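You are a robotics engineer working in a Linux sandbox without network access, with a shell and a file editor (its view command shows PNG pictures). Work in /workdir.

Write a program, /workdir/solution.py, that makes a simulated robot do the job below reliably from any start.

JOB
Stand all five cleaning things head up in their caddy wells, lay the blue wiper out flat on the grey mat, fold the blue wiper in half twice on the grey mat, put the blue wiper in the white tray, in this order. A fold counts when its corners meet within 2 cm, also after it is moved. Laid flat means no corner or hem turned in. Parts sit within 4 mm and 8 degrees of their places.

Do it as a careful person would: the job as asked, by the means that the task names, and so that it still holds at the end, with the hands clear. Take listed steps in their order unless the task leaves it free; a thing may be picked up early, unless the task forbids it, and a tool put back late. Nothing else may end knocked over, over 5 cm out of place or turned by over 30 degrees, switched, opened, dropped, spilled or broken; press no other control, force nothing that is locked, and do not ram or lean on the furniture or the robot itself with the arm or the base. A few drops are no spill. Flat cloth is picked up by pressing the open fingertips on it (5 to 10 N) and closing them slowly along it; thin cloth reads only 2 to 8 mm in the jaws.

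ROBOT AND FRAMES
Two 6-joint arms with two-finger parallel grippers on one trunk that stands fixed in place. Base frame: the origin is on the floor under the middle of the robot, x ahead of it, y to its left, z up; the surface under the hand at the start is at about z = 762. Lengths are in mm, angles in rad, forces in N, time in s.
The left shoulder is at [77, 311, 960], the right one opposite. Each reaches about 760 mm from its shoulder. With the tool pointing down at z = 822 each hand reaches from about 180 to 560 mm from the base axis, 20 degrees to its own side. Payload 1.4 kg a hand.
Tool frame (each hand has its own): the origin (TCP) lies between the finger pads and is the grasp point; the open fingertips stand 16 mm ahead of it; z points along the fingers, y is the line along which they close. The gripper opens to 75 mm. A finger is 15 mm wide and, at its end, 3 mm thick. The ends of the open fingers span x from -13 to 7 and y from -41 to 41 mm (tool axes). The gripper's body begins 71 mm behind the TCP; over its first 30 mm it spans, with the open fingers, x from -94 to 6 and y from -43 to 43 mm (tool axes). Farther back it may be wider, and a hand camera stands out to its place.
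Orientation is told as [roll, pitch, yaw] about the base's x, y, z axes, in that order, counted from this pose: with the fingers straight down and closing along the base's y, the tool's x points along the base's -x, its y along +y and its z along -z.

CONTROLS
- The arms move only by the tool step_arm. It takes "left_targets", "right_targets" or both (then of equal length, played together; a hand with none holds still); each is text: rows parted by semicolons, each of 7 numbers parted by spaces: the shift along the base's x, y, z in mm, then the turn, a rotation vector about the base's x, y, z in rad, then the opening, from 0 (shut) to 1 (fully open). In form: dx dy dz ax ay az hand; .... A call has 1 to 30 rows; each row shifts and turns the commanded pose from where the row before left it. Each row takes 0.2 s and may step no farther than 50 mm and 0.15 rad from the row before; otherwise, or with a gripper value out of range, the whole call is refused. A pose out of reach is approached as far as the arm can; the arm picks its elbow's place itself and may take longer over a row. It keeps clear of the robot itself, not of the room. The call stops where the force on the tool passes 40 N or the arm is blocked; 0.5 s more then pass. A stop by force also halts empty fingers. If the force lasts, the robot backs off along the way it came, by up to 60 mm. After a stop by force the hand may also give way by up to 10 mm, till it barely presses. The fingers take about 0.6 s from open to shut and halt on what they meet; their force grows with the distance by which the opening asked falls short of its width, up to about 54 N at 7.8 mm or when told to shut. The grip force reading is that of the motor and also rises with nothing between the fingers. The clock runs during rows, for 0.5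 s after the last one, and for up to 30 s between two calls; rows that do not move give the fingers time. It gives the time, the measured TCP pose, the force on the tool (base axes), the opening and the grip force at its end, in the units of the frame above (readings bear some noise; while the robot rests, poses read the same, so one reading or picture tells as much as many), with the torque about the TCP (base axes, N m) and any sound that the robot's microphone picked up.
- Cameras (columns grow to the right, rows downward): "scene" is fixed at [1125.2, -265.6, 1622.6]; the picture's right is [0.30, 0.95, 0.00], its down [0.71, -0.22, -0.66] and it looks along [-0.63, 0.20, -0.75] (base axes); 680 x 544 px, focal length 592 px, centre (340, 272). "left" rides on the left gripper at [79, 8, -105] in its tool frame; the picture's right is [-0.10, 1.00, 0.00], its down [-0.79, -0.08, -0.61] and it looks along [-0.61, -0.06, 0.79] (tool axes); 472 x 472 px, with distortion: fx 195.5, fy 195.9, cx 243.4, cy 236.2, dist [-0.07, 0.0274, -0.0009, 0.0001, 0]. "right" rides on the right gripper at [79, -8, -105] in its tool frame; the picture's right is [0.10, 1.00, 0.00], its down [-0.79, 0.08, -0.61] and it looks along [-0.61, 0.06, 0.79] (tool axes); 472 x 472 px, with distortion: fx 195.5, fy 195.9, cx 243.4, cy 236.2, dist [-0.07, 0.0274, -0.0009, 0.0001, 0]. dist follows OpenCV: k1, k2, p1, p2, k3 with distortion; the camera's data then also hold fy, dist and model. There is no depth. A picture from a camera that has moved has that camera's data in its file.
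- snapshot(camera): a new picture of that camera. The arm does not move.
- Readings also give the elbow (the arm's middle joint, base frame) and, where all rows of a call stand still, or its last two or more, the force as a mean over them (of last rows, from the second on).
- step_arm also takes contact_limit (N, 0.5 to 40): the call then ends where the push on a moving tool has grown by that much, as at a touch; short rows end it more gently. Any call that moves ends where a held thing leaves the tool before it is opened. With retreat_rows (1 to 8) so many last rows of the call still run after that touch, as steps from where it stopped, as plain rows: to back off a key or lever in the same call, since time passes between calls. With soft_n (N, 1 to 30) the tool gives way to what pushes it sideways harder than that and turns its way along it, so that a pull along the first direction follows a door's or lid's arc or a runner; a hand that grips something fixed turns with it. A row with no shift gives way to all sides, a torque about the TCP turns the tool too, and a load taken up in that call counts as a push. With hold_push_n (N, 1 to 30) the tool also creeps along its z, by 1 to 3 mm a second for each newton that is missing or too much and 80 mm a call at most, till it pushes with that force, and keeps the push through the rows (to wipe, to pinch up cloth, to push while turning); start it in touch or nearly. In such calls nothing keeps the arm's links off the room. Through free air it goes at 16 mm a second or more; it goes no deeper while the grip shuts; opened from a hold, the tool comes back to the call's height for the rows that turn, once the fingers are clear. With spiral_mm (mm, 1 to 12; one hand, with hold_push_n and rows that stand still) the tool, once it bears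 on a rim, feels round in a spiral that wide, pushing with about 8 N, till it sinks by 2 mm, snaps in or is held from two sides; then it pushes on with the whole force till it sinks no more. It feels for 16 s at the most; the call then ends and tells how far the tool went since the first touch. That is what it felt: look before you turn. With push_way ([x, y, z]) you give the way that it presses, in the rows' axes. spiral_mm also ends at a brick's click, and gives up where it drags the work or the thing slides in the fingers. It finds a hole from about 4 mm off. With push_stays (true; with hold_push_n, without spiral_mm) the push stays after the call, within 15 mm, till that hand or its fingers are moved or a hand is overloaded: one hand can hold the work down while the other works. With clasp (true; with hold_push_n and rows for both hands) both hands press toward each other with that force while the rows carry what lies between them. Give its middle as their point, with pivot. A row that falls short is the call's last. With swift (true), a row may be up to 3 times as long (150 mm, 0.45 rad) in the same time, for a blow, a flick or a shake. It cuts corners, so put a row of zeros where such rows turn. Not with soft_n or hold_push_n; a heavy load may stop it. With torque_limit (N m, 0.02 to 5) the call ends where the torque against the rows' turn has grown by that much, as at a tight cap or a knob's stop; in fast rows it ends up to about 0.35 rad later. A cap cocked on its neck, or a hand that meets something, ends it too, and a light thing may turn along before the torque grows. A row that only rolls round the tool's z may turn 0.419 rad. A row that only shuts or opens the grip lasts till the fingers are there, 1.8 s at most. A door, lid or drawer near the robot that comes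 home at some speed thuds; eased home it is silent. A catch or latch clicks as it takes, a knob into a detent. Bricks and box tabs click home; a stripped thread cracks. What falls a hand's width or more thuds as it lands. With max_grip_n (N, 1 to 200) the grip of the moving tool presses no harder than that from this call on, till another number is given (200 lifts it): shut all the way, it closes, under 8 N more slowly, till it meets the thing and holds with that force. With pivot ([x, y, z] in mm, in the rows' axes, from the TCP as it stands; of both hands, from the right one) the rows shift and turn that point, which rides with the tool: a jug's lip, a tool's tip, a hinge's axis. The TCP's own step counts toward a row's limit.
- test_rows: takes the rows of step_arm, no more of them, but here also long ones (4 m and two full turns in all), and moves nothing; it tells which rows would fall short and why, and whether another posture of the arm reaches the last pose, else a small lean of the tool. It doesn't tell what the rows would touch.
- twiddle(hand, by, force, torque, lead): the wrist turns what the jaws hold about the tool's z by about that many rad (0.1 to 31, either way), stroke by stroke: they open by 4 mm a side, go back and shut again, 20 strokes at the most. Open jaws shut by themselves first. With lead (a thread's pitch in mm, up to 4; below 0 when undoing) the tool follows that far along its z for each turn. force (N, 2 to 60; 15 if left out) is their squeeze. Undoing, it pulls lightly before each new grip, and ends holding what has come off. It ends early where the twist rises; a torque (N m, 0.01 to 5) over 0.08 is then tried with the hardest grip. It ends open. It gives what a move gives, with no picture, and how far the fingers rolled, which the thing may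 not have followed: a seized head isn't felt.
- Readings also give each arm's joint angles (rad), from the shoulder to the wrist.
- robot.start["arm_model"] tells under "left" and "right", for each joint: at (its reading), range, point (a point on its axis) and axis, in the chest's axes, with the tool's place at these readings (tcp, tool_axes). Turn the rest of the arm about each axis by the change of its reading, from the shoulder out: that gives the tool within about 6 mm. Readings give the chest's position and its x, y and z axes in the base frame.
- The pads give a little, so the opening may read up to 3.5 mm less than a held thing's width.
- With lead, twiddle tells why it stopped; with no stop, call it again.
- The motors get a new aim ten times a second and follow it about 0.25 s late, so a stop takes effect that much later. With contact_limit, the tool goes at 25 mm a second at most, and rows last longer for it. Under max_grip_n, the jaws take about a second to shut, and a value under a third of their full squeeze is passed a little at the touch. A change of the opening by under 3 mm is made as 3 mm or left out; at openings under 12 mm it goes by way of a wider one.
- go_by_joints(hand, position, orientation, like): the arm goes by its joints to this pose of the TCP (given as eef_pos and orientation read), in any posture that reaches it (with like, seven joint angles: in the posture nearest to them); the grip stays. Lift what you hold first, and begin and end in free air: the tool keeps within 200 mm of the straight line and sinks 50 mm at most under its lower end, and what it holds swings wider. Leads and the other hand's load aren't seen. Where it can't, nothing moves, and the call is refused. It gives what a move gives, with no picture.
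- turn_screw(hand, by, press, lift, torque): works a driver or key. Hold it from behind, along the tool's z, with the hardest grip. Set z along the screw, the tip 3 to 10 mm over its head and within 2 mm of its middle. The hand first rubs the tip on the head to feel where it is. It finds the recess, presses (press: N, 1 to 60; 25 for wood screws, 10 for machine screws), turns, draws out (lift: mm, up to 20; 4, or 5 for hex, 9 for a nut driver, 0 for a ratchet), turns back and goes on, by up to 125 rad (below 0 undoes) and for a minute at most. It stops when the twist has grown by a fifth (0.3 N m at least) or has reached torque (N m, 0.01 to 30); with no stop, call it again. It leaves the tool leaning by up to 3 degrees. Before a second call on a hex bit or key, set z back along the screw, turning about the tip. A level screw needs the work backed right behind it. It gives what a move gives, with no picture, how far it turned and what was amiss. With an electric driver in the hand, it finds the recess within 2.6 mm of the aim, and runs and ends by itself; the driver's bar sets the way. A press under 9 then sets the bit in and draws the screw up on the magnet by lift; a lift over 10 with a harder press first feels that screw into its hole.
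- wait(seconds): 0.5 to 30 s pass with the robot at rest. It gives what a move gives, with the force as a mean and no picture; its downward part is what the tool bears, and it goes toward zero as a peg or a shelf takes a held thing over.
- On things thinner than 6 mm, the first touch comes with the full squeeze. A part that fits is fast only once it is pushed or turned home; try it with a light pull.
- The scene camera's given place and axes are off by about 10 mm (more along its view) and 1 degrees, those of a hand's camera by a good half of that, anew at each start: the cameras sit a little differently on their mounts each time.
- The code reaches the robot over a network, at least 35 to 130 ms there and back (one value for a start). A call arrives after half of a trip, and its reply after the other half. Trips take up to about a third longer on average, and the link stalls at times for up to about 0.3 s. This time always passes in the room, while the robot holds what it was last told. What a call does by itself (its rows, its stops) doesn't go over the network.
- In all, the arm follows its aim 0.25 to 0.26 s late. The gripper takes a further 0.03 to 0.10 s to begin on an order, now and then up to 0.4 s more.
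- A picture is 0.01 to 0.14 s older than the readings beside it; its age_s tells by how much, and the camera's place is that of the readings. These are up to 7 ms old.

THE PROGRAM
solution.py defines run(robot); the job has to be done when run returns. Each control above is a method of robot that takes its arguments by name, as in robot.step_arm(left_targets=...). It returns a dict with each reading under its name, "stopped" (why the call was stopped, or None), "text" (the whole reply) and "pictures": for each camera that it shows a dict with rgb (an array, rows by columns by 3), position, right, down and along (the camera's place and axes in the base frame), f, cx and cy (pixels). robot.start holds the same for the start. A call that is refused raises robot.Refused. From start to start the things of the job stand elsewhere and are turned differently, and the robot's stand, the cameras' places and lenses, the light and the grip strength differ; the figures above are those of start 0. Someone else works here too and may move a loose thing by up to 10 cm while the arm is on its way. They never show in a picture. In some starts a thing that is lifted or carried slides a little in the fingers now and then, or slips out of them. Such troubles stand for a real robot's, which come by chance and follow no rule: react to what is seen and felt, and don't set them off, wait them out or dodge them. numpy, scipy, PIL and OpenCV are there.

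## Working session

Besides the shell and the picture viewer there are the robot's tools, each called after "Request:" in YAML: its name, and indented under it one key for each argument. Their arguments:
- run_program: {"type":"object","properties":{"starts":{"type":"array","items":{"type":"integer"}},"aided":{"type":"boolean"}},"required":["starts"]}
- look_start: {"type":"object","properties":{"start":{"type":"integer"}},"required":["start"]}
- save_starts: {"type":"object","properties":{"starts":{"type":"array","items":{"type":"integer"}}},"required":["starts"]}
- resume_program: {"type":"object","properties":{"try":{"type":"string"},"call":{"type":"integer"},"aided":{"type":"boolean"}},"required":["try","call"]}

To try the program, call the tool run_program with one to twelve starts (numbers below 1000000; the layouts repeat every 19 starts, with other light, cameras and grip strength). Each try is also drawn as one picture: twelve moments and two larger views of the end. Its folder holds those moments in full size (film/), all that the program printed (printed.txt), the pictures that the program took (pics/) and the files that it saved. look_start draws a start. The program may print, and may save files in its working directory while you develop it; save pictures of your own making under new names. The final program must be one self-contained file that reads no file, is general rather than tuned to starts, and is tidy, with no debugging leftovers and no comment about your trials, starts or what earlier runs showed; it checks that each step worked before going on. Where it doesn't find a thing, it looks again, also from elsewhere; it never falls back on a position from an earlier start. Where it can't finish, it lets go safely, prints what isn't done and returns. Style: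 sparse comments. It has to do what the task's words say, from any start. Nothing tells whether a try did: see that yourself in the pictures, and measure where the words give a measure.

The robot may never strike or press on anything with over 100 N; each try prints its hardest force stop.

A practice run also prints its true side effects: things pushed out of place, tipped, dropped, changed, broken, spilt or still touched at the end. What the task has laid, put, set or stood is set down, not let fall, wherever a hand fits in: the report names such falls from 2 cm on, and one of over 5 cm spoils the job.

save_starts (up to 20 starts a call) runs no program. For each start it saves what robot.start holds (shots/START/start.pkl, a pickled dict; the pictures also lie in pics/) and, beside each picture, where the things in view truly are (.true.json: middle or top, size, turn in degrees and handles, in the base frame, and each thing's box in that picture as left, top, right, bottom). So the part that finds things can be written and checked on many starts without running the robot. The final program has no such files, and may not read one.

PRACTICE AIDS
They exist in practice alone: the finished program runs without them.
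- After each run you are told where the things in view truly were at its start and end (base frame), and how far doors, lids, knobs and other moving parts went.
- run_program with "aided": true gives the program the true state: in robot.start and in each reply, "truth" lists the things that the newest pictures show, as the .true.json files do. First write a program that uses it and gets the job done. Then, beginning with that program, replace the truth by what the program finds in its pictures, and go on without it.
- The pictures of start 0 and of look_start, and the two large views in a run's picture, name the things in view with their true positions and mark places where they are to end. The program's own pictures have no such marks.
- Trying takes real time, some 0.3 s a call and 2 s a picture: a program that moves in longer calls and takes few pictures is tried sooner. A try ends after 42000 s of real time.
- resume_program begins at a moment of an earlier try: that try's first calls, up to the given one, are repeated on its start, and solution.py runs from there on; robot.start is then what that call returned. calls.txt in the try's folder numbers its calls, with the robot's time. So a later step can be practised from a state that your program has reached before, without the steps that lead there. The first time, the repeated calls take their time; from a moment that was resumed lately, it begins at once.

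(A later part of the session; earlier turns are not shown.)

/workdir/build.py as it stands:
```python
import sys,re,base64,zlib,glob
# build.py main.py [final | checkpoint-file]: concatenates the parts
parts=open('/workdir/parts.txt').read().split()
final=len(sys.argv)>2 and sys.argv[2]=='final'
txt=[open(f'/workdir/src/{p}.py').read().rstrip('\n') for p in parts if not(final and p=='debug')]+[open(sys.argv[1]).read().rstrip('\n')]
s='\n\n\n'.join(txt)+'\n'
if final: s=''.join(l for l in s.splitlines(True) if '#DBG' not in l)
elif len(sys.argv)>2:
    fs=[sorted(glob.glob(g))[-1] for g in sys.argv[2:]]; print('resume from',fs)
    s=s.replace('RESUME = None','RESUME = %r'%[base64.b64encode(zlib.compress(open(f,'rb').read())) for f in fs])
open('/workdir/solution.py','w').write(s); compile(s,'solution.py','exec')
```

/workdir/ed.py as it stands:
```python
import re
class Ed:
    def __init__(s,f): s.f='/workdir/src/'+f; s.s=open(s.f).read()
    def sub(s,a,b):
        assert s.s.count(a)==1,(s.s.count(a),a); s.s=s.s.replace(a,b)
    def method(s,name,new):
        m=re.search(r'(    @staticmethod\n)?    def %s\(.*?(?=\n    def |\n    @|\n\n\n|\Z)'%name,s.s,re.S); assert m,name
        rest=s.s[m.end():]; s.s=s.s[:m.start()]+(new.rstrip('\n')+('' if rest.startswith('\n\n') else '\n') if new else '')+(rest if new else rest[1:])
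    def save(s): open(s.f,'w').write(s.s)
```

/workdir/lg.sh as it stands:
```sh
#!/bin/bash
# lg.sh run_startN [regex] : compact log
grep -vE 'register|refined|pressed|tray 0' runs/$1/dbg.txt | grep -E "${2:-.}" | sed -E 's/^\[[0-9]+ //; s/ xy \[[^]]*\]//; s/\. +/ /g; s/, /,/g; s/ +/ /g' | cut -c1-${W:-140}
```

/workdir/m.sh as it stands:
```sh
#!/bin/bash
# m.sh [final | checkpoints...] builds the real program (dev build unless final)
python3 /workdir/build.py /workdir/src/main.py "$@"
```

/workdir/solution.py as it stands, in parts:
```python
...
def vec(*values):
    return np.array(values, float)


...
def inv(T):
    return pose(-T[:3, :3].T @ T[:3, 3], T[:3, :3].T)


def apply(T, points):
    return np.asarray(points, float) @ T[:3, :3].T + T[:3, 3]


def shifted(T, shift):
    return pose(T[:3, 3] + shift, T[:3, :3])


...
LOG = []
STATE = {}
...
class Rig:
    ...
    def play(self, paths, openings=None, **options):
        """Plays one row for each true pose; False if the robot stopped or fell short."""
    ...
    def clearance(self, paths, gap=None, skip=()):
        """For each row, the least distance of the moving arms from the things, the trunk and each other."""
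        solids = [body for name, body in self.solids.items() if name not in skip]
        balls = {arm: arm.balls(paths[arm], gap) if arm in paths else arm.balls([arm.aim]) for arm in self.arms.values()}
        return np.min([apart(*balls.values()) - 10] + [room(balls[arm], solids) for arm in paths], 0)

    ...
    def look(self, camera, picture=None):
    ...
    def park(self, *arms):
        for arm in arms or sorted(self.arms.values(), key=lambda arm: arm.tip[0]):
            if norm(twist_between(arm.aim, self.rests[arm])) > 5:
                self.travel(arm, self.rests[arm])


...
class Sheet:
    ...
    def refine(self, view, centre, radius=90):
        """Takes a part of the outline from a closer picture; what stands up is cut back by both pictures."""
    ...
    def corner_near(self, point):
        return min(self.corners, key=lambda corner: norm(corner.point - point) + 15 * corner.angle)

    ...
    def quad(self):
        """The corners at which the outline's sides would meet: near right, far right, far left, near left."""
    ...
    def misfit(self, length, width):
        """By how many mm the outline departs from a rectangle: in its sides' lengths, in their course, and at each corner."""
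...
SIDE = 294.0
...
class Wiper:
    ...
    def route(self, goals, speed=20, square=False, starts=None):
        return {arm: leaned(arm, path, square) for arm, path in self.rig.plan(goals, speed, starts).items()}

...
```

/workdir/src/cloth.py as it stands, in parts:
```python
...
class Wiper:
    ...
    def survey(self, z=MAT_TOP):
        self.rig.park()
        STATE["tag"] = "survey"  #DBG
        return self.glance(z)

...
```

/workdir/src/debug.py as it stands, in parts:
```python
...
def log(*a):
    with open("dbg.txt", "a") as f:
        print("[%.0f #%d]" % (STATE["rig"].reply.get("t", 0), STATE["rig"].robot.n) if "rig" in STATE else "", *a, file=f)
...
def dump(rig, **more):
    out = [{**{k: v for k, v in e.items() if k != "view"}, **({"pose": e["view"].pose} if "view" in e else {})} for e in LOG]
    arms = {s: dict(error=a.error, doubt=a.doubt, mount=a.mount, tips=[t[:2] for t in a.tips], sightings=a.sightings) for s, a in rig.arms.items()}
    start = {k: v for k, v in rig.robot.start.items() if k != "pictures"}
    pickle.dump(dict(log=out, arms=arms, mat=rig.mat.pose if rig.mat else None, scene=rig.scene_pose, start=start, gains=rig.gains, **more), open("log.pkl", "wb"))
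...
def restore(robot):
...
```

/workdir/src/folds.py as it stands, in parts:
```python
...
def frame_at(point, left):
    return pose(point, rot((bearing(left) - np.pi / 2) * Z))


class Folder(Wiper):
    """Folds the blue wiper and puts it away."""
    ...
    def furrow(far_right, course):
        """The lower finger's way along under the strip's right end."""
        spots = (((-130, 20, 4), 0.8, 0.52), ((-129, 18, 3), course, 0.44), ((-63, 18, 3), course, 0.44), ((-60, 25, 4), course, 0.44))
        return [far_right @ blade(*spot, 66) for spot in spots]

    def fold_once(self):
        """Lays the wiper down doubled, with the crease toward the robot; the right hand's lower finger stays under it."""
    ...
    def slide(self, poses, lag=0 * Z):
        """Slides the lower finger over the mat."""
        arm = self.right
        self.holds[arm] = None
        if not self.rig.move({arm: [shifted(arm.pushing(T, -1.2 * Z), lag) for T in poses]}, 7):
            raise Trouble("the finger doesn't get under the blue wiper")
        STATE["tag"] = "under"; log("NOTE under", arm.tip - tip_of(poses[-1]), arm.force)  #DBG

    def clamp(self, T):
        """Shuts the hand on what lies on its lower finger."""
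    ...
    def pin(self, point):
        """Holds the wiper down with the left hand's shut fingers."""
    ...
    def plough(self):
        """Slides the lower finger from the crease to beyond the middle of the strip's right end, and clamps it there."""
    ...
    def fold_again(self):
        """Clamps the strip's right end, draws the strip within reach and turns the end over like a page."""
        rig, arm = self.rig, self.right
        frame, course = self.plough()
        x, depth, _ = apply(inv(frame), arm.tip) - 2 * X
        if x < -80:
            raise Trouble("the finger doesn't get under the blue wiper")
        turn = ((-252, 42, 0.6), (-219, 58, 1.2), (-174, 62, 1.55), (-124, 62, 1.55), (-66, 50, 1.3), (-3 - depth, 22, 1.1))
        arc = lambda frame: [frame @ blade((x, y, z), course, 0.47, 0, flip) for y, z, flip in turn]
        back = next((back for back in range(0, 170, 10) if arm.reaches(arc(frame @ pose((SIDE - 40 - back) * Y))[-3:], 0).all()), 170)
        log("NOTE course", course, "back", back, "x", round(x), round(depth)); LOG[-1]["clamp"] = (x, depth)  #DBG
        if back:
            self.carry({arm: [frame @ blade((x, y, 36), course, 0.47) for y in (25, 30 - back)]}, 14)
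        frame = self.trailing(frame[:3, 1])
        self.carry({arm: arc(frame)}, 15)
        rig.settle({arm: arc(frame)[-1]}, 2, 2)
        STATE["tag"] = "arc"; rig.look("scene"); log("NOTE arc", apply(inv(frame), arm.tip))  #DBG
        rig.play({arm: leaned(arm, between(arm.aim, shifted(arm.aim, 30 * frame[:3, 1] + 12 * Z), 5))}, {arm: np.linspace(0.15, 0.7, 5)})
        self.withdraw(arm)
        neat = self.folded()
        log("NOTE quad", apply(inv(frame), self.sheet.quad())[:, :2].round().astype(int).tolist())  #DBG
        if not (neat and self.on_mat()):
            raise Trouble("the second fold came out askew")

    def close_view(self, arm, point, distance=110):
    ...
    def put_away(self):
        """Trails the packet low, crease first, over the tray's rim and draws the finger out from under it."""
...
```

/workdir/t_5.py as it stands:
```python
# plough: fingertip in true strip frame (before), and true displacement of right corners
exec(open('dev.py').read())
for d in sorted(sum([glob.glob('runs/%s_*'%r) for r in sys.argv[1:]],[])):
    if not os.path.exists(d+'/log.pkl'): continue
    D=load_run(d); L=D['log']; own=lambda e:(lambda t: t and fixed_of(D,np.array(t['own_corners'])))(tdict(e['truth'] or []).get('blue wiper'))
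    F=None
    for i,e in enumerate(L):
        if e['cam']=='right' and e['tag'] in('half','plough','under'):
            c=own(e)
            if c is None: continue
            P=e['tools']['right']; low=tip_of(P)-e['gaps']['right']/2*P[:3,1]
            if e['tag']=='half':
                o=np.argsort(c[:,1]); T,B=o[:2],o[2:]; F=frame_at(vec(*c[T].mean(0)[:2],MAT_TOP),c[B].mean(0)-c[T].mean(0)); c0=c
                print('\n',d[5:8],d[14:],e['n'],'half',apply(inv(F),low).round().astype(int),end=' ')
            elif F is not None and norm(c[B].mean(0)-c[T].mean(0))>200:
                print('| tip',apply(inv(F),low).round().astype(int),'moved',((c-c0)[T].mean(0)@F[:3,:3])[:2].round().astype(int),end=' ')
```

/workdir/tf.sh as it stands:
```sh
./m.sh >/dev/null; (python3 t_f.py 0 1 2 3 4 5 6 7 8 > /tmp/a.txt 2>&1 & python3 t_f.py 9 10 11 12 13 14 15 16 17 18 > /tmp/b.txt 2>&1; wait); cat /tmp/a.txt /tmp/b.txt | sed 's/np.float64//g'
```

View /workdir/v/a.png

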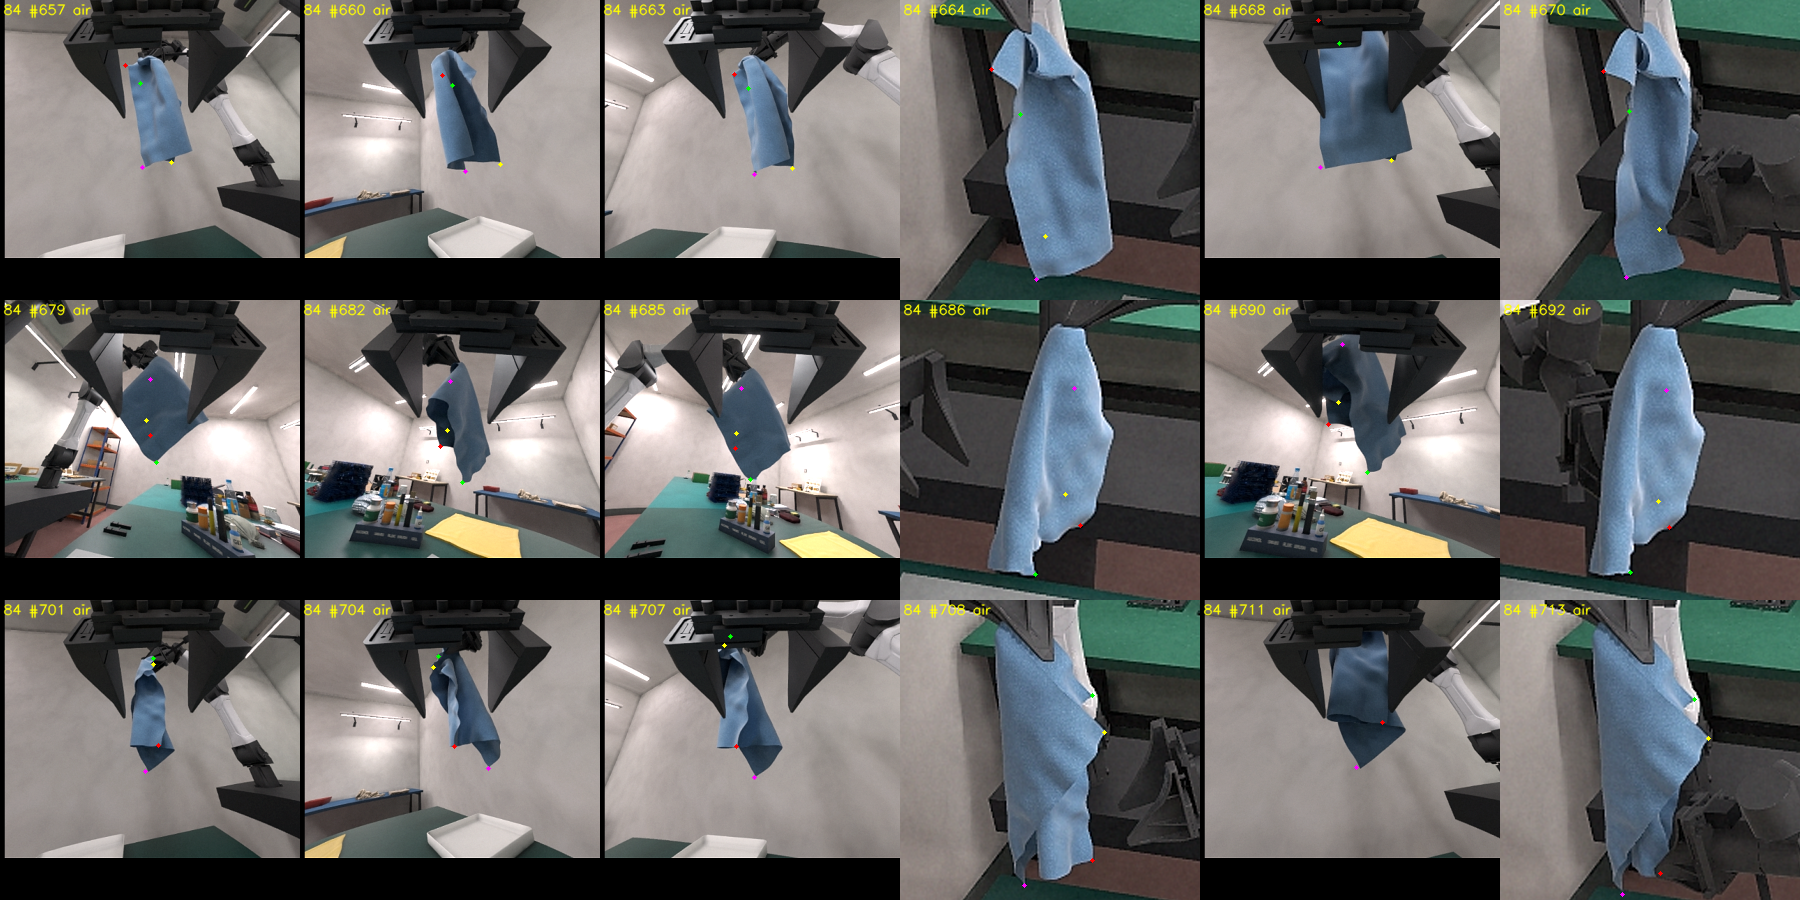

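```bash
cd /workdir && cat > src/exp_v.py <<'EOF'
def run(robot):
    rig, more = restore(robot); w = Folder(rig); arm = rig.right
    try:
        w.survey(); w.fold_once(); w.fold_again(); w.put_away()
    except Exception: import traceback; log(traceback.format_exc()[-700:])
    dump(rig)
EOF
python3 build.py src/exp_v.py runs/117_start84/cp_0419_stage1.pkl
```

```text
resume from ['runs/117_start84/cp_0419_stage1.pkl']
```

Request:
resume_program:
  try: "117_start84"
  call: 419
  aided: true

```text
start 84: the program ran to its end; ended at 855 s after 92 calls; force stops 0; side effects: none; picture: runs/120_start84/film.png
truly, at the start (base frame, mm): cleaning caddy middle [611.0, 398.0, 778.0], turned -58.0 degrees; alcohol dispenser middle [416.0, 303.0, 806.0], turned -81.0 degrees; swab tube middle [417.0, 563.0, 803.0], turned -175.0 degrees; flux pen middle [265.0, 374.0, 767.0], turned 3.0 degrees; board brush middle [339.0, 380.0, 776.0], turned 4.0 degrees; cleaning gel bottle middle [345.0, 492.0, 804.0], turned 33.0 degrees; blue wiper middle [346.0, -326.0, 778.0], its own corners [[289.0, -260.0, 761.0], [323.0, -385.0, 763.0], [345.0, -394.0, 788.0], [391.0, -211.0, 761.0]], 28% lying open; grey mat top [455.0, 50.0, 762.0], turned -90.0 degrees; wiper tray top [631.0, -288.0, 764.0], turned -89.0 degrees
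truly, at the end (base frame, mm): cleaning caddy middle [610.0, 397.0, 778.0], turned -58.0 degrees; alcohol dispenser middle [569.0, 462.0, 812.0], turned -109.0 degrees; swab tube middle [598.0, 417.0, 809.0], turned 172.0 degrees; flux pen middle [618.0, 386.0, 826.0], turned 44.0 degrees; board brush middle [636.0, 357.0, 830.0], turned 122.0 degrees; cleaning gel bottle middle [656.0, 325.0, 810.0], turned 5.0 degrees; blue wiper middle [628.0, -291.0, 767.0], its own corners [[702.0, -223.0, 765.0], [691.0, -217.0, 765.0], [691.0, -217.0, 766.0], [701.0, -221.0, 765.0]], 27% lying open; grey mat top [455.0, 50.0, 762.0], turned -90.0 degrees; wiper tray top [631.0, -288.0, 764.0], turned -89.0 degrees; white tray middle [631.0, -288.0, 772.0], turned -89.0 degrees
```

```bash
cd /workdir; W=170 ./lg.sh 120_start84 'NOTE|TROUBLE|PAIRS|span|Error|Trouble'; python3 t_5.py 120; echo; python3 t_2.py 120; python3 t_3.py 120;  W=420 python3 cv.py 4 400 120_84:419-600/end,under,shut,drawn,packet
```

```text
#437] span 269 [-3 -2.8 -1.1] [0.7 3.1 0 ]
#448] PAIRS 1 [3 3.] rel [[0,0,2],[-28,293,2],[-26,291,2],[1,3,3]]
#448] NOTE misfit 4 24 [24 3 2 3.] True [ 403 -107 794.] 0.06
#451] NOTE end [ 4 22 25 2 3 2.]
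#455] NOTE pin True [ 1.4 0.4 -0.4] [-0.3 0.3 3.4]
#457] NOTE under [-9.6 -2.9 -0.9] [-2.3 -1.5 3.5]
#464] NOTE clamp 2.1
#464] NOTE course 1.15 back 50 x -65 27
#470] PAIRS drawn [4 2.] rel [[0,0,6],[-28,297,2],[-27,295,2],[-3,2,8]]
#470] NOTE trailing [ 2 -0 0.] [2 8 5 3.]
#474] NOTE arc [-66.2 -29.2 23.9]
#481] PAIRS 2 [11 11 3 1 9 9.] rel [[0,0,3],[-11,1,2],[-11,1,3],[-2,2,2]]
#481] NOTE misfit 4 3 [ 1 2 5 15.] True
#484] NOTE quad [[-146,-139],[3,-146],[7,-2],[-144,8]]
#490] NOTE under [ 5.5 -6 0.6] [-2 -2.6 3.3]
#494] NOTE clamp 2.9
#499] NOTE over rim [-3 46 39.] [-57.1 24.1] [109.8 188.5] -25 -62 1.0 1.05
#508] PAIRS 2 [13 13 2 1 11 11.] rel [[0,0,4],[-11,6,4],[-11,6,5],[-1,2,4]]
#508] NOTE misfit 8 2 [6 1 6 9.] False
#511] NOTE in tray [-83.3 -75.5] [74.8 71.6]

 120 84 447 half [-131   17    5] | tip [-74  26   3] moved [8 6] 
84 474 f1 (  1,  3) (  2, -2) len 292 moved ( -7,-43) clamp (-69, 28) tip (-67,-28) z24 held ( 11,-29) z41 end ( 10, -1) ( -2,  2) max 11
84 497 ( 10,  0) 11 ( 10,  1) 11 ( 11, -1) 12 ( 11, -3) 13 ( 11, -5) 13 ( 11, -5) 13 B moved 63 gap 2.9 -25 -62 1.0 1.05
```

View /workdir/v/a.png

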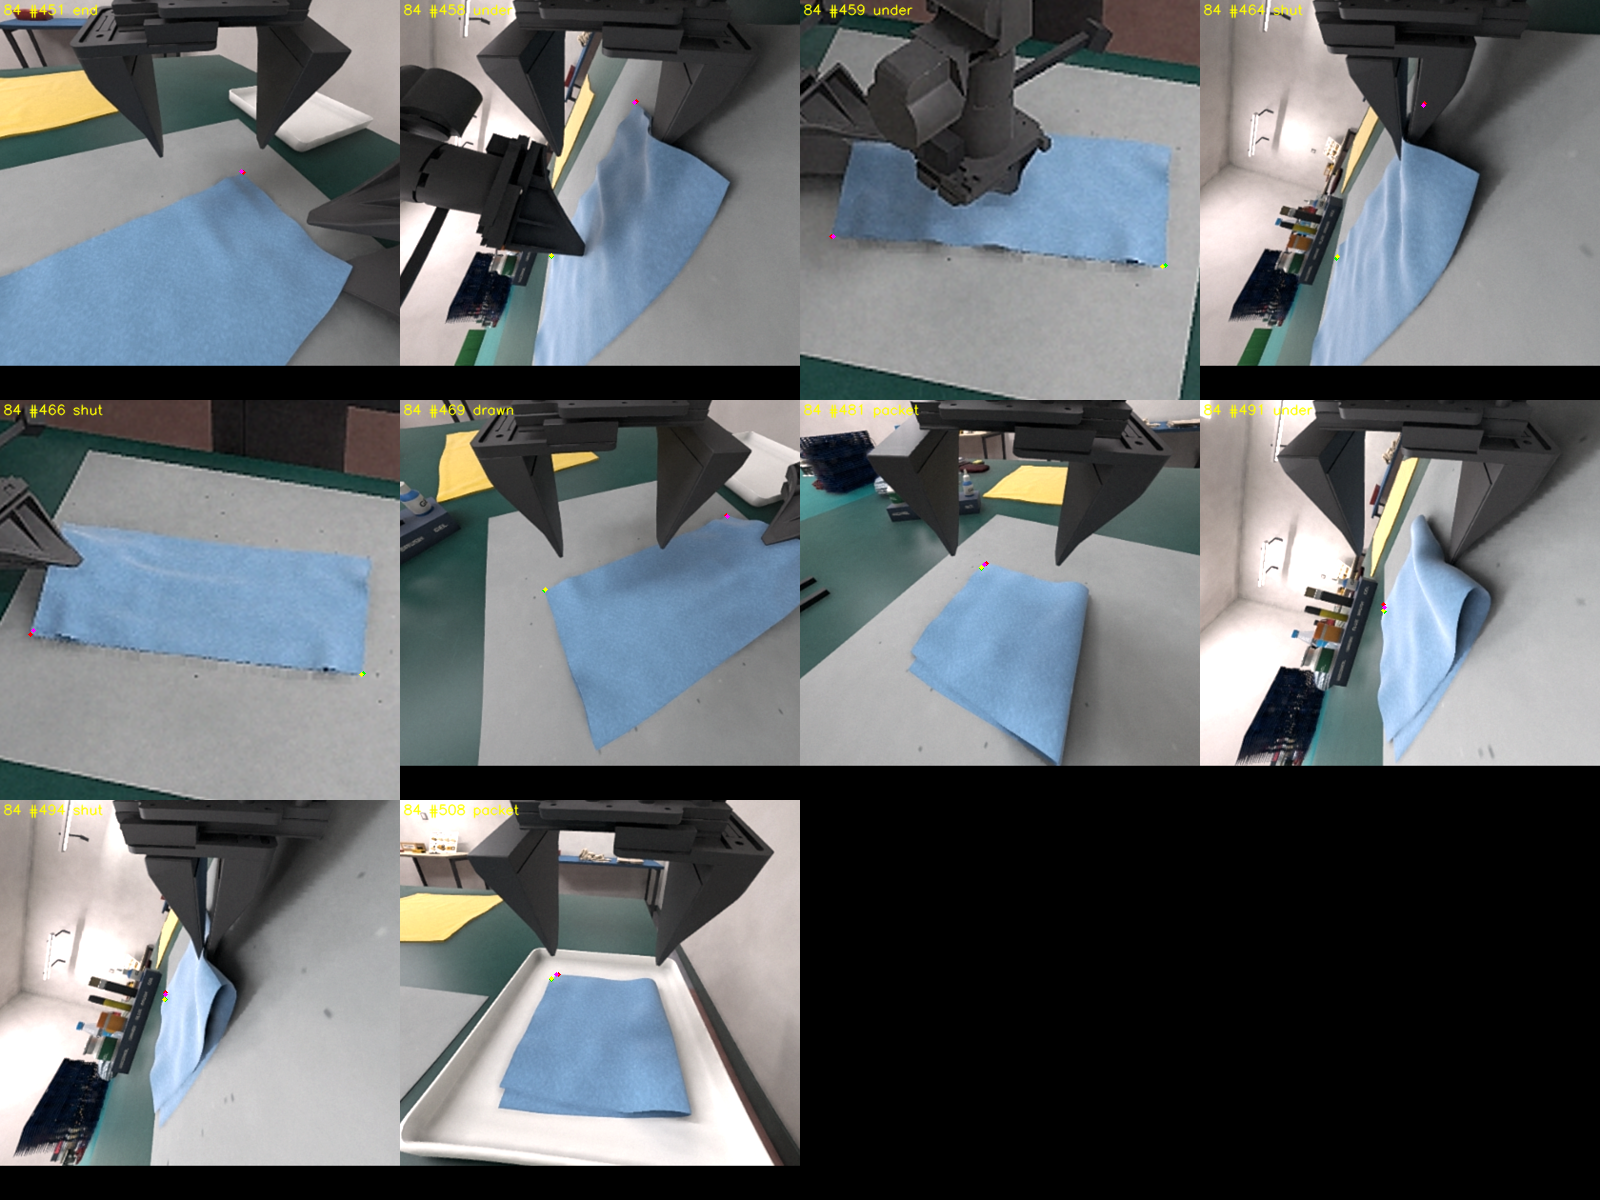

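```bash
cd /workdir && grep -n "def plough" -A 24 src/folds.py
```

```text
81:    def plough(self):
82-        """Slides the lower finger from the crease to beyond the middle of the strip's right end, and clamps it there."""
83-        rig, arm = self.rig, self.right
84-        end = self.sheet.quad()[1] + vec(-50, 70, 0)
85-        STATE["tag"] = "end"  #DBG
86-        self.sheet.refine(self.close_view(self.left, end), end, 110)
87-        _, far_right, far_left, _ = self.sheet.quad()
88-        frame = frame_at(far_right, far_left - far_right)
89-        LOG[-1]["quad"] = self.sheet.quad(); LOG[-1]["rough"] = end; log("NOTE end", np.hstack(self.sheet.misfit(SIDE, SIDE / 2)).round())  #DBG
90-        course = max(self.COURSES, key=lambda course: min(5, rig.clearance({arm: self.furrow(frame, course)}, 66).min()))
91-        poses = self.furrow(frame, course)
92-        try:
93-            self.pin(apply(frame, vec(-70, 150, 3)))
94-            self.slide(poses)
95-            rig.look("right"); rig.look("scene")  #DBG
96-        finally:
97-            rig.play(self.route({self.left: shifted(self.left.aim, 50 * Z)}, 12))
98-        rig.park(self.left)
99-        self.clamp(poses[-1])
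100-        return frame, course
101-
102-    def trailing(self, left):
103-        """The frame of the two corners at the strip's trailing end, going by its crease."""
104-        sheet = self.glance(MAT_TOP + 2)
105-        sheet.blue[(sheet.GRID - self.right.tip) @ left < 100] = 0
```

```bash
cd /workdir && PYTHONPATH=. python3 - <<'EOF'
from ed import Ed
e=Ed('folds.py')
e.method('plough','''    def plough(self):
        """Slides the lower finger from the crease to beyond the middle of the strip's right end, and clamps it there."""
        rig, arm = self.rig, self.right
        _, far_right, far_left, _ = self.sheet.quad()
        frame = frame_at(far_right, far_left - far_right)
        course = max(self.COURSES, key=lambda course: min(5, rig.clearance({arm: self.furrow(frame, course)}, 66).min()))
        poses, end = self.furrow(frame, course), apply(frame, vec(-30, 50, 0))
        try:
            self.pin(apply(frame, vec(-70, 140, 3)))
            self.slide(poses)
            rig.look("right")  #DBG
        finally:
            rig.play(self.route({self.left: shifted(self.left.aim, 50 * Z)}, 12))
        STATE["tag"] = "end"  #DBG
        self.sheet.refine(self.close_view(self.left, end), end, 110)
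        rig.park(self.left)
        corner = self.sheet.corner_near(far_right).point
        LOG[-1]["ends"] = (far_right, self.sheet.quad()[1], corner); log("NOTE end", np.hstack(self.sheet.misfit(SIDE, SIDE / 2)).round(), apply(inv(frame), corner))  #DBG
        self.clamp(poses[-1])
        return frame_at(corner, far_left - corner), course
''')
e.sub("apply(inv(frame), arm.tip) - 2 * X","apply(inv(frame), arm.tip) - 3 * X")
e.save()
EOF
./tf.sh | cut -c1-20,150-230 | head -19; cp -r src old/src_121; rm -rf runs/118_start84/pics runs/118_start84/film; ./m.sh; grep -n "^CAP" solution.py
```

```text
0 ok [455. -50.] [(0
1 ok [ 455. -100.] [
2 ok [405. -50.] [(0
3 ok [405.  50.] [(0
4 ok [505.  50.] [(0
5 ok [505.   0.] [(0
6 ok [405.   0.] [(0
7 ok [405. 100.] [(0
8 ok [455.  50.] [(0
9 ok [455. 100.] [(0
10 ok [455.   0.] [(
11 ok [405.   0.] [(
12 ok [405.  50.] [(
13 ok [505.   0.] [(
14 ok [405.  50.] [(
15 ok [455.  50.] [(
16 ok [ 505. -100.] 
17 ok [405. -50.] [(
18 ok [ 455. -100.] 
185:CAP, CYCLE = 1350, 1100
```

Request:
run_program:
  starts: [96,97,99,100,101,102,103,105,107,110,111,113]
  aided: true

```text
start 96: the program ran to its end; ended at 1460 s after 864 calls; force stops 0; side effects: none; picture: runs/121_start96/film.png
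truly, at the start (base frame, mm): cleaning caddy middle [528.0, 207.0, 779.0], turned 106.0 degrees; alcohol dispenser middle [410.0, 149.0, 806.0], turned -85.0 degrees; swab tube middle [412.0, 239.0, 803.0], turned -127.0 degrees; flux pen middle [236.0, 288.0, 767.0], turned 164.0 degrees; board brush middle [334.0, 226.0, 776.0], turned 0.0 degrees; cleaning gel bottle middle [347.0, 129.0, 804.0], turned -113.0 degrees; blue wiper middle [314.0, -442.0, 784.0], its own corners [[269.0, -380.0, 762.0], [291.0, -492.0, 772.0], [319.0, -508.0, 761.0], [362.0, -343.0, 761.0]], 23% lying open; grey mat top [455.0, -100.0, 762.0], turned -90.0 degrees; wiper tray top [635.0, -425.0, 764.0], turned -83.0 degrees; white tray middle [635.0, -425.0, 772.0], turned -83.0 degrees
truly, at the end (base frame, mm): cleaning caddy middle [527.0, 207.0, 779.0], turned 106.0 degrees; alcohol dispenser middle [547.0, 135.0, 814.0], turned -128.0 degrees; swab tube middle [533.0, 184.0, 810.0], turned 177.0 degrees; flux pen middle [523.0, 220.0, 827.0], turned 72.0 degrees; board brush middle [513.0, 254.0, 831.0], turned 106.0 degrees; cleaning gel bottle middle [504.0, 290.0, 810.0], turned -172.0 degrees; blue wiper middle [636.0, -425.0, 771.0], its own corners [[715.0, -369.0, 766.0], [716.0, -372.0, 766.0], [716.0, -377.0, 771.0], [713.0, -377.0, 772.0]], 22% lying open; grey mat top [455.0, -100.0, 762.0], turned -90.0 degrees; wiper tray top [635.0, -425.0, 764.0], turned -83.0 degrees; white tray middle [635.0, -425.0, 772.0], turned -83.0 degrees
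Not done: laying the blue wiper out flat; the first fold; the second fold; putting the blue wiper in the tray.

start 97: the program ran to its end; ended at 1356 s after 765 calls; force stops 0; side effects: none; picture: runs/121_start97/film.png
truly, at the start (base frame, mm): cleaning caddy middle [510.0, 219.0, 779.0], turned 111.0 degrees; alcohol dispenser middle [398.0, 198.0, 806.0], turned 71.0 degrees; swab tube middle [389.0, 267.0, 803.0], turned -8.0 degrees; flux pen middle [243.0, 273.0, 777.0], turned -3.0 degrees; board brush middle [286.0, 276.0, 776.0], turned 0.0 degrees; cleaning gel bottle middle [275.0, 395.0, 804.0], turned 142.0 degrees; blue wiper middle [301.0, -392.0, 778.0], its own corners [[234.0, -342.0, 761.0], [266.0, -470.0, 788.0], [317.0, -462.0, 772.0], [351.0, -276.0, 761.0]], 30% lying open; grey mat top [405.0, -50.0, 762.0], turned -90.0 degrees; wiper tray top [571.0, -380.0, 764.0], turned -95.0 degrees; white plastic bag middle [631.0, 561.0, 788.0]; white tray middle [571.0, -380.0, 772.0], turned -95.0 degrees
truly, at the end (base frame, mm): cleaning caddy middle [510.0, 219.0, 779.0], turned 111.0 degrees; alcohol dispenser middle [536.0, 150.0, 814.0], turned -14.0 degrees; swab tube middle [518.0, 197.0, 810.0], turned 27.0 degrees; flux pen middle [504.0, 233.0, 827.0], turned 77.0 degrees; board brush middle [492.0, 265.0, 831.0], turned 111.0 degrees; cleaning gel bottle middle [478.0, 300.0, 810.0], turned 148.0 degrees; blue wiper middle [575.0, -378.0, 767.0], its own corners [[651.0, -315.0, 772.0], [652.0, -319.0, 765.0], [651.0, -309.0, 765.0], [651.0, -316.0, 766.0]], 27% lying open; grey mat top [405.0, -50.0, 762.0], turned -90.0 degrees; wiper tray top [571.0, -380.0, 764.0], turned -95.0 degrees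; white tray middle [571.0, -380.0, 772.0], turned -95.0 degrees
The job is done.

start 99: the program ran to its end; ended at 1415 s after 782 calls; force stops 0; side effects: none; picture: runs/121_start99/film.png
truly, at the start (base frame, mm): cleaning caddy middle [582.0, 373.0, 778.0], turned -88.0 degrees; alcohol dispenser middle [486.0, 301.0, 806.0], turned -71.0 degrees; swab tube middle [471.0, 513.0, 803.0], turned -132.0 degrees; flux pen middle [312.0, 366.0, 767.0], turned -5.0 degrees; board brush middle [386.0, 375.0, 776.0], turned 0.0 degrees; cleaning gel bottle middle [721.0, 378.0, 804.0], turned -149.0 degrees; blue wiper middle [402.0, -250.0, 780.0], its own corners [[353.0, -205.0, 762.0], [352.0, -314.0, 782.0], [437.0, -320.0, 772.0], [475.0, -178.0, 761.0]], 25% lying open; grey mat top [505.0, 50.0, 762.0], turned -90.0 degrees; wiper tray top [668.0, -267.0, 764.0], turned -86.0 degrees
truly, at the end (base frame, mm): cleaning caddy middle [578.0, 373.0, 778.0], turned -87.0 degrees; alcohol dispenser middle [573.0, 448.0, 812.0], turned -56.0 degrees; swab tube middle [576.0, 396.0, 809.0], turned -102.0 degrees; flux pen middle [578.0, 359.0, 826.0], turned 89.0 degrees; board brush middle [580.0, 325.0, 830.0], turned 93.0 degrees; cleaning gel bottle middle [583.0, 287.0, 810.0], turned -132.0 degrees; blue wiper middle [359.0, -6.0, 768.0], its own corners [[307.0, -161.0, 765.0], [487.0, -99.0, 763.0], [420.0, 183.0, 763.0], [409.0, 32.0, 763.0]], 57% lying open; grey mat top [505.0, 50.0, 762.0], turned -90.0 degrees; wiper tray top [668.0, -267.0, 764.0], turned -86.0 degrees; white tray middle [668.0, -267.0, 772.0], turned -86.0 degrees
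Not done: laying the blue wiper out flat; the first fold; the second fold; putting the blue wiper in the tray.

start 100: the program ran to its end; ended at 1427 s after 796 calls; force stops 0; side effects: none; picture: runs/121_start100/film.png
truly, at the start (base frame, mm): cleaning caddy middle [617.0, 362.0, 778.0], turned 118.0 degrees; alcohol dispenser middle [532.0, 199.0, 808.0], turned 84.0 degrees; swab tube middle [348.0, 454.0, 803.0], turned -98.0 degrees; flux pen middle [434.0, 408.0, 767.0], turned 12.0 degrees; board brush middle [386.0, 325.0, 776.0], turned 0.0 degrees; cleaning gel bottle middle [488.0, 324.0, 804.0], turned 19.0 degrees; blue wiper middle [406.0, -305.0, 781.0], its own corners [[349.0, -243.0, 763.0], [373.0, -376.0, 776.0], [420.0, -378.0, 782.0], [451.0, -212.0, 761.0]], 26% lying open; grey mat top [505.0, 0.0, 762.0], turned -90.0 degrees; wiper tray top [650.0, -325.0, 764.0], turned -90.0 degrees
truly, at the end (base frame, mm): cleaning caddy middle [611.0, 360.0, 778.0], turned 115.0 degrees; alcohol dispenser middle [643.0, 291.0, 812.0], turned 142.0 degrees; swab tube middle [620.0, 338.0, 809.0], turned -118.0 degrees; flux pen middle [604.0, 372.0, 826.0], turned -39.0 degrees; board brush middle [590.0, 403.0, 830.0], turned 115.0 degrees; cleaning gel bottle middle [574.0, 438.0, 810.0], turned 74.0 degrees; blue wiper middle [354.0, -70.0, 768.0], its own corners [[431.0, 2.0, 763.0], [315.0, -229.0, 762.0], [484.0, -139.0, 763.0], [379.0, 117.0, 769.0]], 52% lying open; grey mat top [505.0, 0.0, 762.0], turned -90.0 degrees; wiper tray top [650.0, -325.0, 764.0], turned -90.0 degrees; white tray middle [650.0, -325.0, 772.0], turned -90.0 degrees
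Not done: laying the blue wiper out flat; the first fold; the second fold; putting the blue wiper in the tray.

start 101: the program ran to its end; ended at 1468 s after 836 calls; force stops 0; side effects: none; picture: runs/121_start101/film.png
truly, at the start (base frame, mm): cleaning caddy middle [584.0, 328.0, 778.0], turned 80.0 degrees; alcohol dispenser middle [381.0, 247.0, 806.0], turned -101.0 degrees; swab tube middle [445.0, 327.0, 803.0], turned 68.0 degrees; flux pen middle [197.0, 372.0, 768.0], turned -179.0 degrees; board brush middle [283.0, 325.0, 776.0], turned -1.0 degrees; cleaning gel bottle middle [290.0, 440.0, 804.0], turned 176.0 degrees; blue wiper middle [300.0, -296.0, 782.0], its own corners [[245.0, -243.0, 761.0], [271.0, -364.0, 768.0], [301.0, -360.0, 782.0], [360.0, -226.0, 760.0]], 27% lying open; grey mat top [405.0, 0.0, 762.0], turned -90.0 degrees; wiper tray top [564.0, -329.0, 764.0], turned -85.0 degrees; white tray middle [564.0, -329.0, 772.0], turned -85.0 degrees; white plastic bag middle [631.0, 611.0, 788.0]
truly, at the end (base frame, mm): cleaning caddy middle [581.0, 329.0, 778.0], turned 81.0 degrees; alcohol dispenser middle [569.0, 253.0, 812.0], turned -34.0 degrees; swab tube middle [577.0, 304.0, 809.0], turned 103.0 degrees; flux pen middle [583.0, 342.0, 826.0], turned -138.0 degrees; board brush middle [588.0, 376.0, 830.0], turned 81.0 degrees; cleaning gel bottle middle [596.0, 413.0, 810.0], turned -119.0 degrees; blue wiper middle [561.0, -331.0, 767.0], its own corners [[626.0, -252.0, 767.0], [632.0, -264.0, 770.0], [630.0, -265.0, 765.0], [619.0, -261.0, 779.0]], 27% lying open; grey mat top [405.0, 0.0, 762.0], turned -90.0 degrees; wiper tray top [564.0, -329.0, 764.0], turned -85.0 degrees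; white tray middle [564.0, -329.0, 772.0], turned -85.0 degrees
The job is done.

start 102: the program ran to its end; ended at 1383 s after 756 calls; force stops 0; side effects: none; picture: runs/121_start102/film.png
truly, at the start (base frame, mm): cleaning caddy middle [527.0, 471.0, 778.0], turned -147.0 degrees; alcohol dispenser middle [405.0, 338.0, 806.0], turned -57.0 degrees; swab tube middle [371.0, 465.0, 803.0], turned -90.0 degrees; flux pen middle [244.0, 432.0, 777.0], turned 0.0 degrees; board brush middle [288.0, 425.0, 776.0], turned -3.0 degrees; cleaning gel bottle middle [229.0, 342.0, 804.0], turned -93.0 degrees; blue wiper middle [313.0, -239.0, 779.0], its own corners [[264.0, -199.0, 761.0], [279.0, -318.0, 770.0], [318.0, -296.0, 789.0], [380.0, -165.0, 761.0]], 27% lying open; grey mat top [405.0, 100.0, 762.0], turned -90.0 degrees; wiper tray top [618.0, -209.0, 764.0], turned -77.0 degrees; white tray middle [618.0, -209.0, 772.0], turned -77.0 degrees
truly, at the end (base frame, mm): cleaning caddy middle [526.0, 471.0, 778.0], turned -147.0 degrees; alcohol dispenser middle [589.0, 513.0, 812.0], turned -144.0 degrees; swab tube middle [546.0, 483.0, 809.0], turned -102.0 degrees; flux pen middle [514.0, 463.0, 826.0], turned 0.0 degrees; board brush middle [486.0, 444.0, 830.0], turned 32.0 degrees; cleaning gel bottle middle [454.0, 423.0, 810.0], turned -165.0 degrees; blue wiper middle [607.0, -212.0, 767.0], its own corners [[671.0, -131.0, 765.0], [668.0, -135.0, 766.0], [668.0, -140.0, 765.0], [670.0, -141.0, 765.0]], 27% lying open; grey mat top [405.0, 100.0, 762.0], turned -90.0 degrees; wiper tray top [618.0, -209.0, 764.0], turned -77.0 degrees; white tray middle [618.0, -209.0, 772.0], turned -77.0 degrees
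The job is done.

start 103: the program ran to its end; ended at 1124 s after 682 calls; force stops 0; side effects: none; picture: runs/121_start103/film.png
truly, at the start (base frame, mm): cleaning caddy middle [611.0, 398.0, 778.0], turned -58.0 degrees; alcohol dispenser middle [416.0, 303.0, 806.0], turned -81.0 degrees; swab tube middle [416.0, 563.0, 803.0], turned -174.0 degrees; flux pen middle [265.0, 374.0, 767.0], turned 3.0 degrees; board brush middle [339.0, 380.0, 776.0], turned 4.0 degrees; cleaning gel bottle middle [344.0, 492.0, 804.0], turned 33.0 degrees; blue wiper middle [346.0, -326.0, 778.0], its own corners [[289.0, -260.0, 761.0], [323.0, -385.0, 763.0], [345.0, -393.0, 788.0], [391.0, -211.0, 761.0]], 28% lying open; grey mat top [455.0, 50.0, 762.0], turned -90.0 degrees; wiper tray top [631.0, -288.0, 764.0], turned -89.0 degrees
truly, at the end (base frame, mm): cleaning caddy middle [610.0, 397.0, 778.0], turned -58.0 degrees; alcohol dispenser middle [569.0, 462.0, 812.0], turned -50.0 degrees; swab tube middle [598.0, 418.0, 809.0], turned -154.0 degrees; flux pen middle [617.0, 385.0, 826.0], turned -32.0 degrees; board brush middle [635.0, 357.0, 830.0], turned 121.0 degrees; cleaning gel bottle middle [655.0, 324.0, 810.0], turned 50.0 degrees; blue wiper middle [630.0, -283.0, 767.0], its own corners [[708.0, -219.0, 772.0], [699.0, -217.0, 765.0], [702.0, -213.0, 766.0], [705.0, -220.0, 765.0]], 27% lying open; grey mat top [455.0, 50.0, 762.0], turned -90.0 degrees; wiper tray top [631.0, -288.0, 764.0], turned -89.0 degrees; white tray middle [631.0, -288.0, 772.0], turned -89.0 degrees
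The job is done.

start 105: the program ran to its end; ended at 1514 s after 853 calls; force stops 0; side effects: none; picture: runs/121_start105/film.png
truly, at the start (base frame, mm): cleaning caddy middle [661.0, 266.0, 779.0], turned 94.0 degrees; alcohol dispenser middle [456.0, 257.0, 806.0], turned -16.0 degrees; swab tube middle [484.0, 482.0, 803.0], turned 68.0 degrees; flux pen middle [294.0, 332.0, 777.0], turned 0.0 degrees; board brush middle [344.0, 331.0, 776.0], turned 5.0 degrees; cleaning gel bottle middle [520.0, 406.0, 804.0], turned 41.0 degrees; blue wiper middle [315.0, -343.0, 777.0], its own corners [[275.0, -294.0, 761.0], [264.0, -423.0, 761.0], [301.0, -407.0, 786.0], [389.0, -263.0, 761.0]], 28% lying open; grey mat top [455.0, 0.0, 762.0], turned -90.0 degrees; wiper tray top [613.0, -331.0, 764.0], turned -87.0 degrees; white tray middle [613.0, -331.0, 772.0], turned -87.0 degrees
truly, at the end (base frame, mm): cleaning caddy middle [654.0, 266.0, 779.0], turned 92.0 degrees; alcohol dispenser middle [658.0, 191.0, 814.0], turned -90.0 degrees; swab tube middle [656.0, 243.0, 811.0], turned 56.0 degrees; flux pen middle [654.0, 281.0, 827.0], turned -46.0 degrees; board brush middle [653.0, 315.0, 831.0], turned 92.0 degrees; cleaning gel bottle middle [651.0, 352.0, 810.0], turned 116.0 degrees; blue wiper middle [603.0, -321.0, 768.0], its own corners [[670.0, -250.0, 765.0], [673.0, -249.0, 766.0], [677.0, -255.0, 768.0], [668.0, -248.0, 765.0]], 26% lying open; grey mat top [455.0, 0.0, 762.0], turned -90.0 degrees; wiper tray top [613.0, -331.0, 764.0], turned -87.0 degrees; white tray middle [613.0, -331.0, 772.0], turned -87.0 degrees
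The job is done.

start 107: the program ran to its end; ended at 1160 s after 673 calls; force stops 0; side effects: none; picture: runs/121_start107/film.png
truly, at the start (base frame, mm): cleaning caddy middle [523.0, 306.0, 778.0], turned 12.0 degrees; alcohol dispenser middle [367.0, 309.0, 806.0], turned -94.0 degrees; swab tube middle [335.0, 511.0, 803.0], turned 27.0 degrees; flux pen middle [207.0, 398.0, 767.0], turned 1.0 degrees; board brush middle [283.0, 380.0, 776.0], turned 1.0 degrees; cleaning gel bottle middle [511.0, 434.0, 804.0], turned -21.0 degrees; blue wiper middle [291.0, -291.0, 780.0], its own corners [[228.0, -257.0, 761.0], [277.0, -384.0, 767.0], [318.0, -355.0, 779.0], [305.0, -166.0, 761.0]], 27% lying open; grey mat top [405.0, 50.0, 762.0], turned -90.0 degrees; wiper tray top [582.0, -269.0, 764.0], turned -82.0 degrees; white tray middle [582.0, -269.0, 772.0], turned -82.0 degrees
truly, at the end (base frame, mm): cleaning caddy middle [522.0, 306.0, 778.0], turned 12.0 degrees; alcohol dispenser middle [447.0, 290.0, 812.0], turned -112.0 degrees; swab tube middle [499.0, 300.0, 809.0], turned 39.0 degrees; flux pen middle [535.0, 309.0, 826.0], turned 30.0 degrees; board brush middle [569.0, 316.0, 830.0], turned 11.0 degrees; cleaning gel bottle middle [606.0, 323.0, 810.0], turned -84.0 degrees; blue wiper middle [581.0, -269.0, 768.0], its own corners [[642.0, -194.0, 775.0], [636.0, -191.0, 766.0], [636.0, -190.0, 768.0], [645.0, -191.0, 768.0]], 26% lying open; grey mat top [405.0, 50.0, 762.0], turned -90.0 degrees; wiper tray top [582.0, -269.0, 764.0], turned -82.0 degrees; white tray middle [582.0, -269.0, 772.0], turned -82.0 degrees
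The job is done.

start 110: the program ran to its end; ended at 1472 s after 827 calls; force stops 0; side effects: none; picture: runs/121_start110/film.png
truly, at the start (base frame, mm): cleaning caddy middle [617.0, 395.0, 778.0], turned 130.0 degrees; alcohol dispenser middle [475.0, 301.0, 806.0], turned 15.0 degrees; swab tube middle [408.0, 381.0, 803.0], turned -45.0 degrees; flux pen middle [239.0, 391.0, 768.0], turned -177.0 degrees; board brush middle [336.0, 375.0, 776.0], turned 0.0 degrees; cleaning gel bottle middle [382.0, 292.0, 804.0], turned -23.0 degrees; blue wiper middle [341.0, -325.0, 781.0], its own corners [[267.0, -278.0, 763.0], [291.0, -400.0, 771.0], [373.0, -373.0, 772.0], [370.0, -211.0, 761.0]], 28% lying open; grey mat top [455.0, 50.0, 762.0], turned -90.0 degrees; wiper tray top [669.0, -261.0, 764.0], turned -88.0 degrees
truly, at the end (base frame, mm): cleaning caddy middle [613.0, 391.0, 778.0], turned 128.0 degrees; alcohol dispenser middle [660.0, 332.0, 812.0], turned 116.0 degrees; swab tube middle [627.0, 373.0, 809.0], turned -140.0 degrees; flux pen middle [604.0, 403.0, 826.0], turned -159.0 degrees; board brush middle [583.0, 430.0, 830.0], turned 128.0 degrees; cleaning gel bottle middle [559.0, 459.0, 810.0], turned 91.0 degrees; blue wiper middle [431.0, 110.0, 765.0], its own corners [[495.0, 186.0, 764.0], [496.0, 185.0, 764.0], [494.0, 179.0, 763.0], [495.0, 180.0, 769.0]], 26% lying open; grey mat top [455.0, 50.0, 762.0], turned -90.0 degrees; wiper tray top [669.0, -262.0, 764.0], turned -88.0 degrees
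Not done: laying the blue wiper out flat; the first fold; the second fold; putting the blue wiper in the tray.

start 111: the program ran to its end; ended at 1408 s after 834 calls; force stops 0; side effects: none; picture: runs/121_start111/film.png
truly, at the start (base frame, mm): cleaning caddy middle [650.0, 263.0, 778.0], turned -40.0 degrees; alcohol dispenser middle [470.0, 150.0, 806.0], turned -97.0 degrees; swab tube middle [451.0, 335.0, 803.0], turned 86.0 degrees; flux pen middle [345.0, 228.0, 777.0], turned 0.0 degrees; board brush middle [386.0, 225.0, 776.0], turned 0.0 degrees; cleaning gel bottle middle [448.0, 217.0, 804.0], turned 139.0 degrees; blue wiper middle [395.0, -437.0, 780.0], its own corners [[340.0, -368.0, 761.0], [327.0, -489.0, 783.0], [388.0, -508.0, 766.0], [476.0, -383.0, 761.0]], 28% lying open; grey mat top [505.0, -100.0, 762.0], turned -90.0 degrees; wiper tray top [650.0, -425.0, 764.0], turned -90.0 degrees
truly, at the end (base frame, mm): cleaning caddy middle [649.0, 263.0, 778.0], turned -41.0 degrees; alcohol dispenser middle [590.0, 312.0, 812.0], turned -78.0 degrees; swab tube middle [630.0, 278.0, 809.0], turned 106.0 degrees; flux pen middle [658.0, 254.0, 826.0], turned 46.0 degrees; board brush middle [685.0, 232.0, 830.0], turned 139.0 degrees; cleaning gel bottle middle [714.0, 207.0, 810.0], turned 96.0 degrees; blue wiper middle [372.0, -135.0, 767.0], its own corners [[451.0, -149.0, 763.0], [330.0, 66.0, 763.0], [542.0, -139.0, 766.0], [352.0, -318.0, 764.0]], 60% lying open; grey mat top [505.0, -100.0, 762.0], turned -90.0 degrees; wiper tray top [650.0, -425.0, 764.0], turned -90.0 degrees; white tray middle [650.0, -425.0, 772.0], turned -90.0 degrees
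Not done: laying the blue wiper out flat; the first fold; the second fold; putting the blue wiper in the tray.

start 113: the program ran to its end; ended at 1420 s after 799 calls; force stops 0; side effects: none; picture: runs/121_start113/film.png
truly, at the start (base frame, mm): cleaning caddy middle [602.0, 141.0, 778.0], turned 5.0 degrees; alcohol dispenser middle [447.0, 157.0, 806.0], turned -103.0 degrees; swab tube middle [250.0, 204.0, 803.0], turned 105.0 degrees; flux pen middle [294.0, 232.0, 777.0], turned 0.0 degrees; board brush middle [336.0, 225.0, 776.0], turned 0.0 degrees; cleaning gel bottle middle [555.0, 218.0, 804.0], turned -17.0 degrees; blue wiper middle [324.0, -412.0, 777.0], its own corners [[278.0, -359.0, 761.0], [263.0, -479.0, 793.0], [315.0, -481.0, 766.0], [412.0, -351.0, 761.0]], 29% lying open; grey mat top [455.0, -100.0, 762.0], turned -90.0 degrees; wiper tray top [618.0, -421.0, 764.0], turned -95.0 degrees; white tray middle [618.0, -421.0, 772.0], turned -95.0 degrees; white plastic bag middle [681.0, 510.0, 788.0]
truly, at the end (base frame, mm): cleaning caddy middle [602.0, 141.0, 778.0], turned 5.0 degrees; alcohol dispenser middle [526.0, 134.0, 812.0], turned -7.0 degrees; swab tube middle [579.0, 139.0, 809.0], turned -144.0 degrees; flux pen middle [616.0, 143.0, 826.0], turned 55.0 degrees; board brush middle [650.0, 147.0, 830.0], turned 6.0 degrees; cleaning gel bottle middle [688.0, 150.0, 810.0], turned 18.0 degrees; blue wiper middle [337.0, -192.0, 768.0], its own corners [[276.0, -316.0, 761.0], [449.0, -242.0, 771.0], [355.0, 14.0, 763.0], [401.0, -186.0, 777.0]], 53% lying open; grey mat top [455.0, -100.0, 762.0], turned -90.0 degrees; wiper tray top [618.0, -421.0, 764.0], turned -95.0 degrees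; white tray middle [618.0, -421.0, 772.0], turned -95.0 degrees
Not done: laying the blue wiper out flat; the first fold; the second fold; putting the blue wiper in the tray.
```

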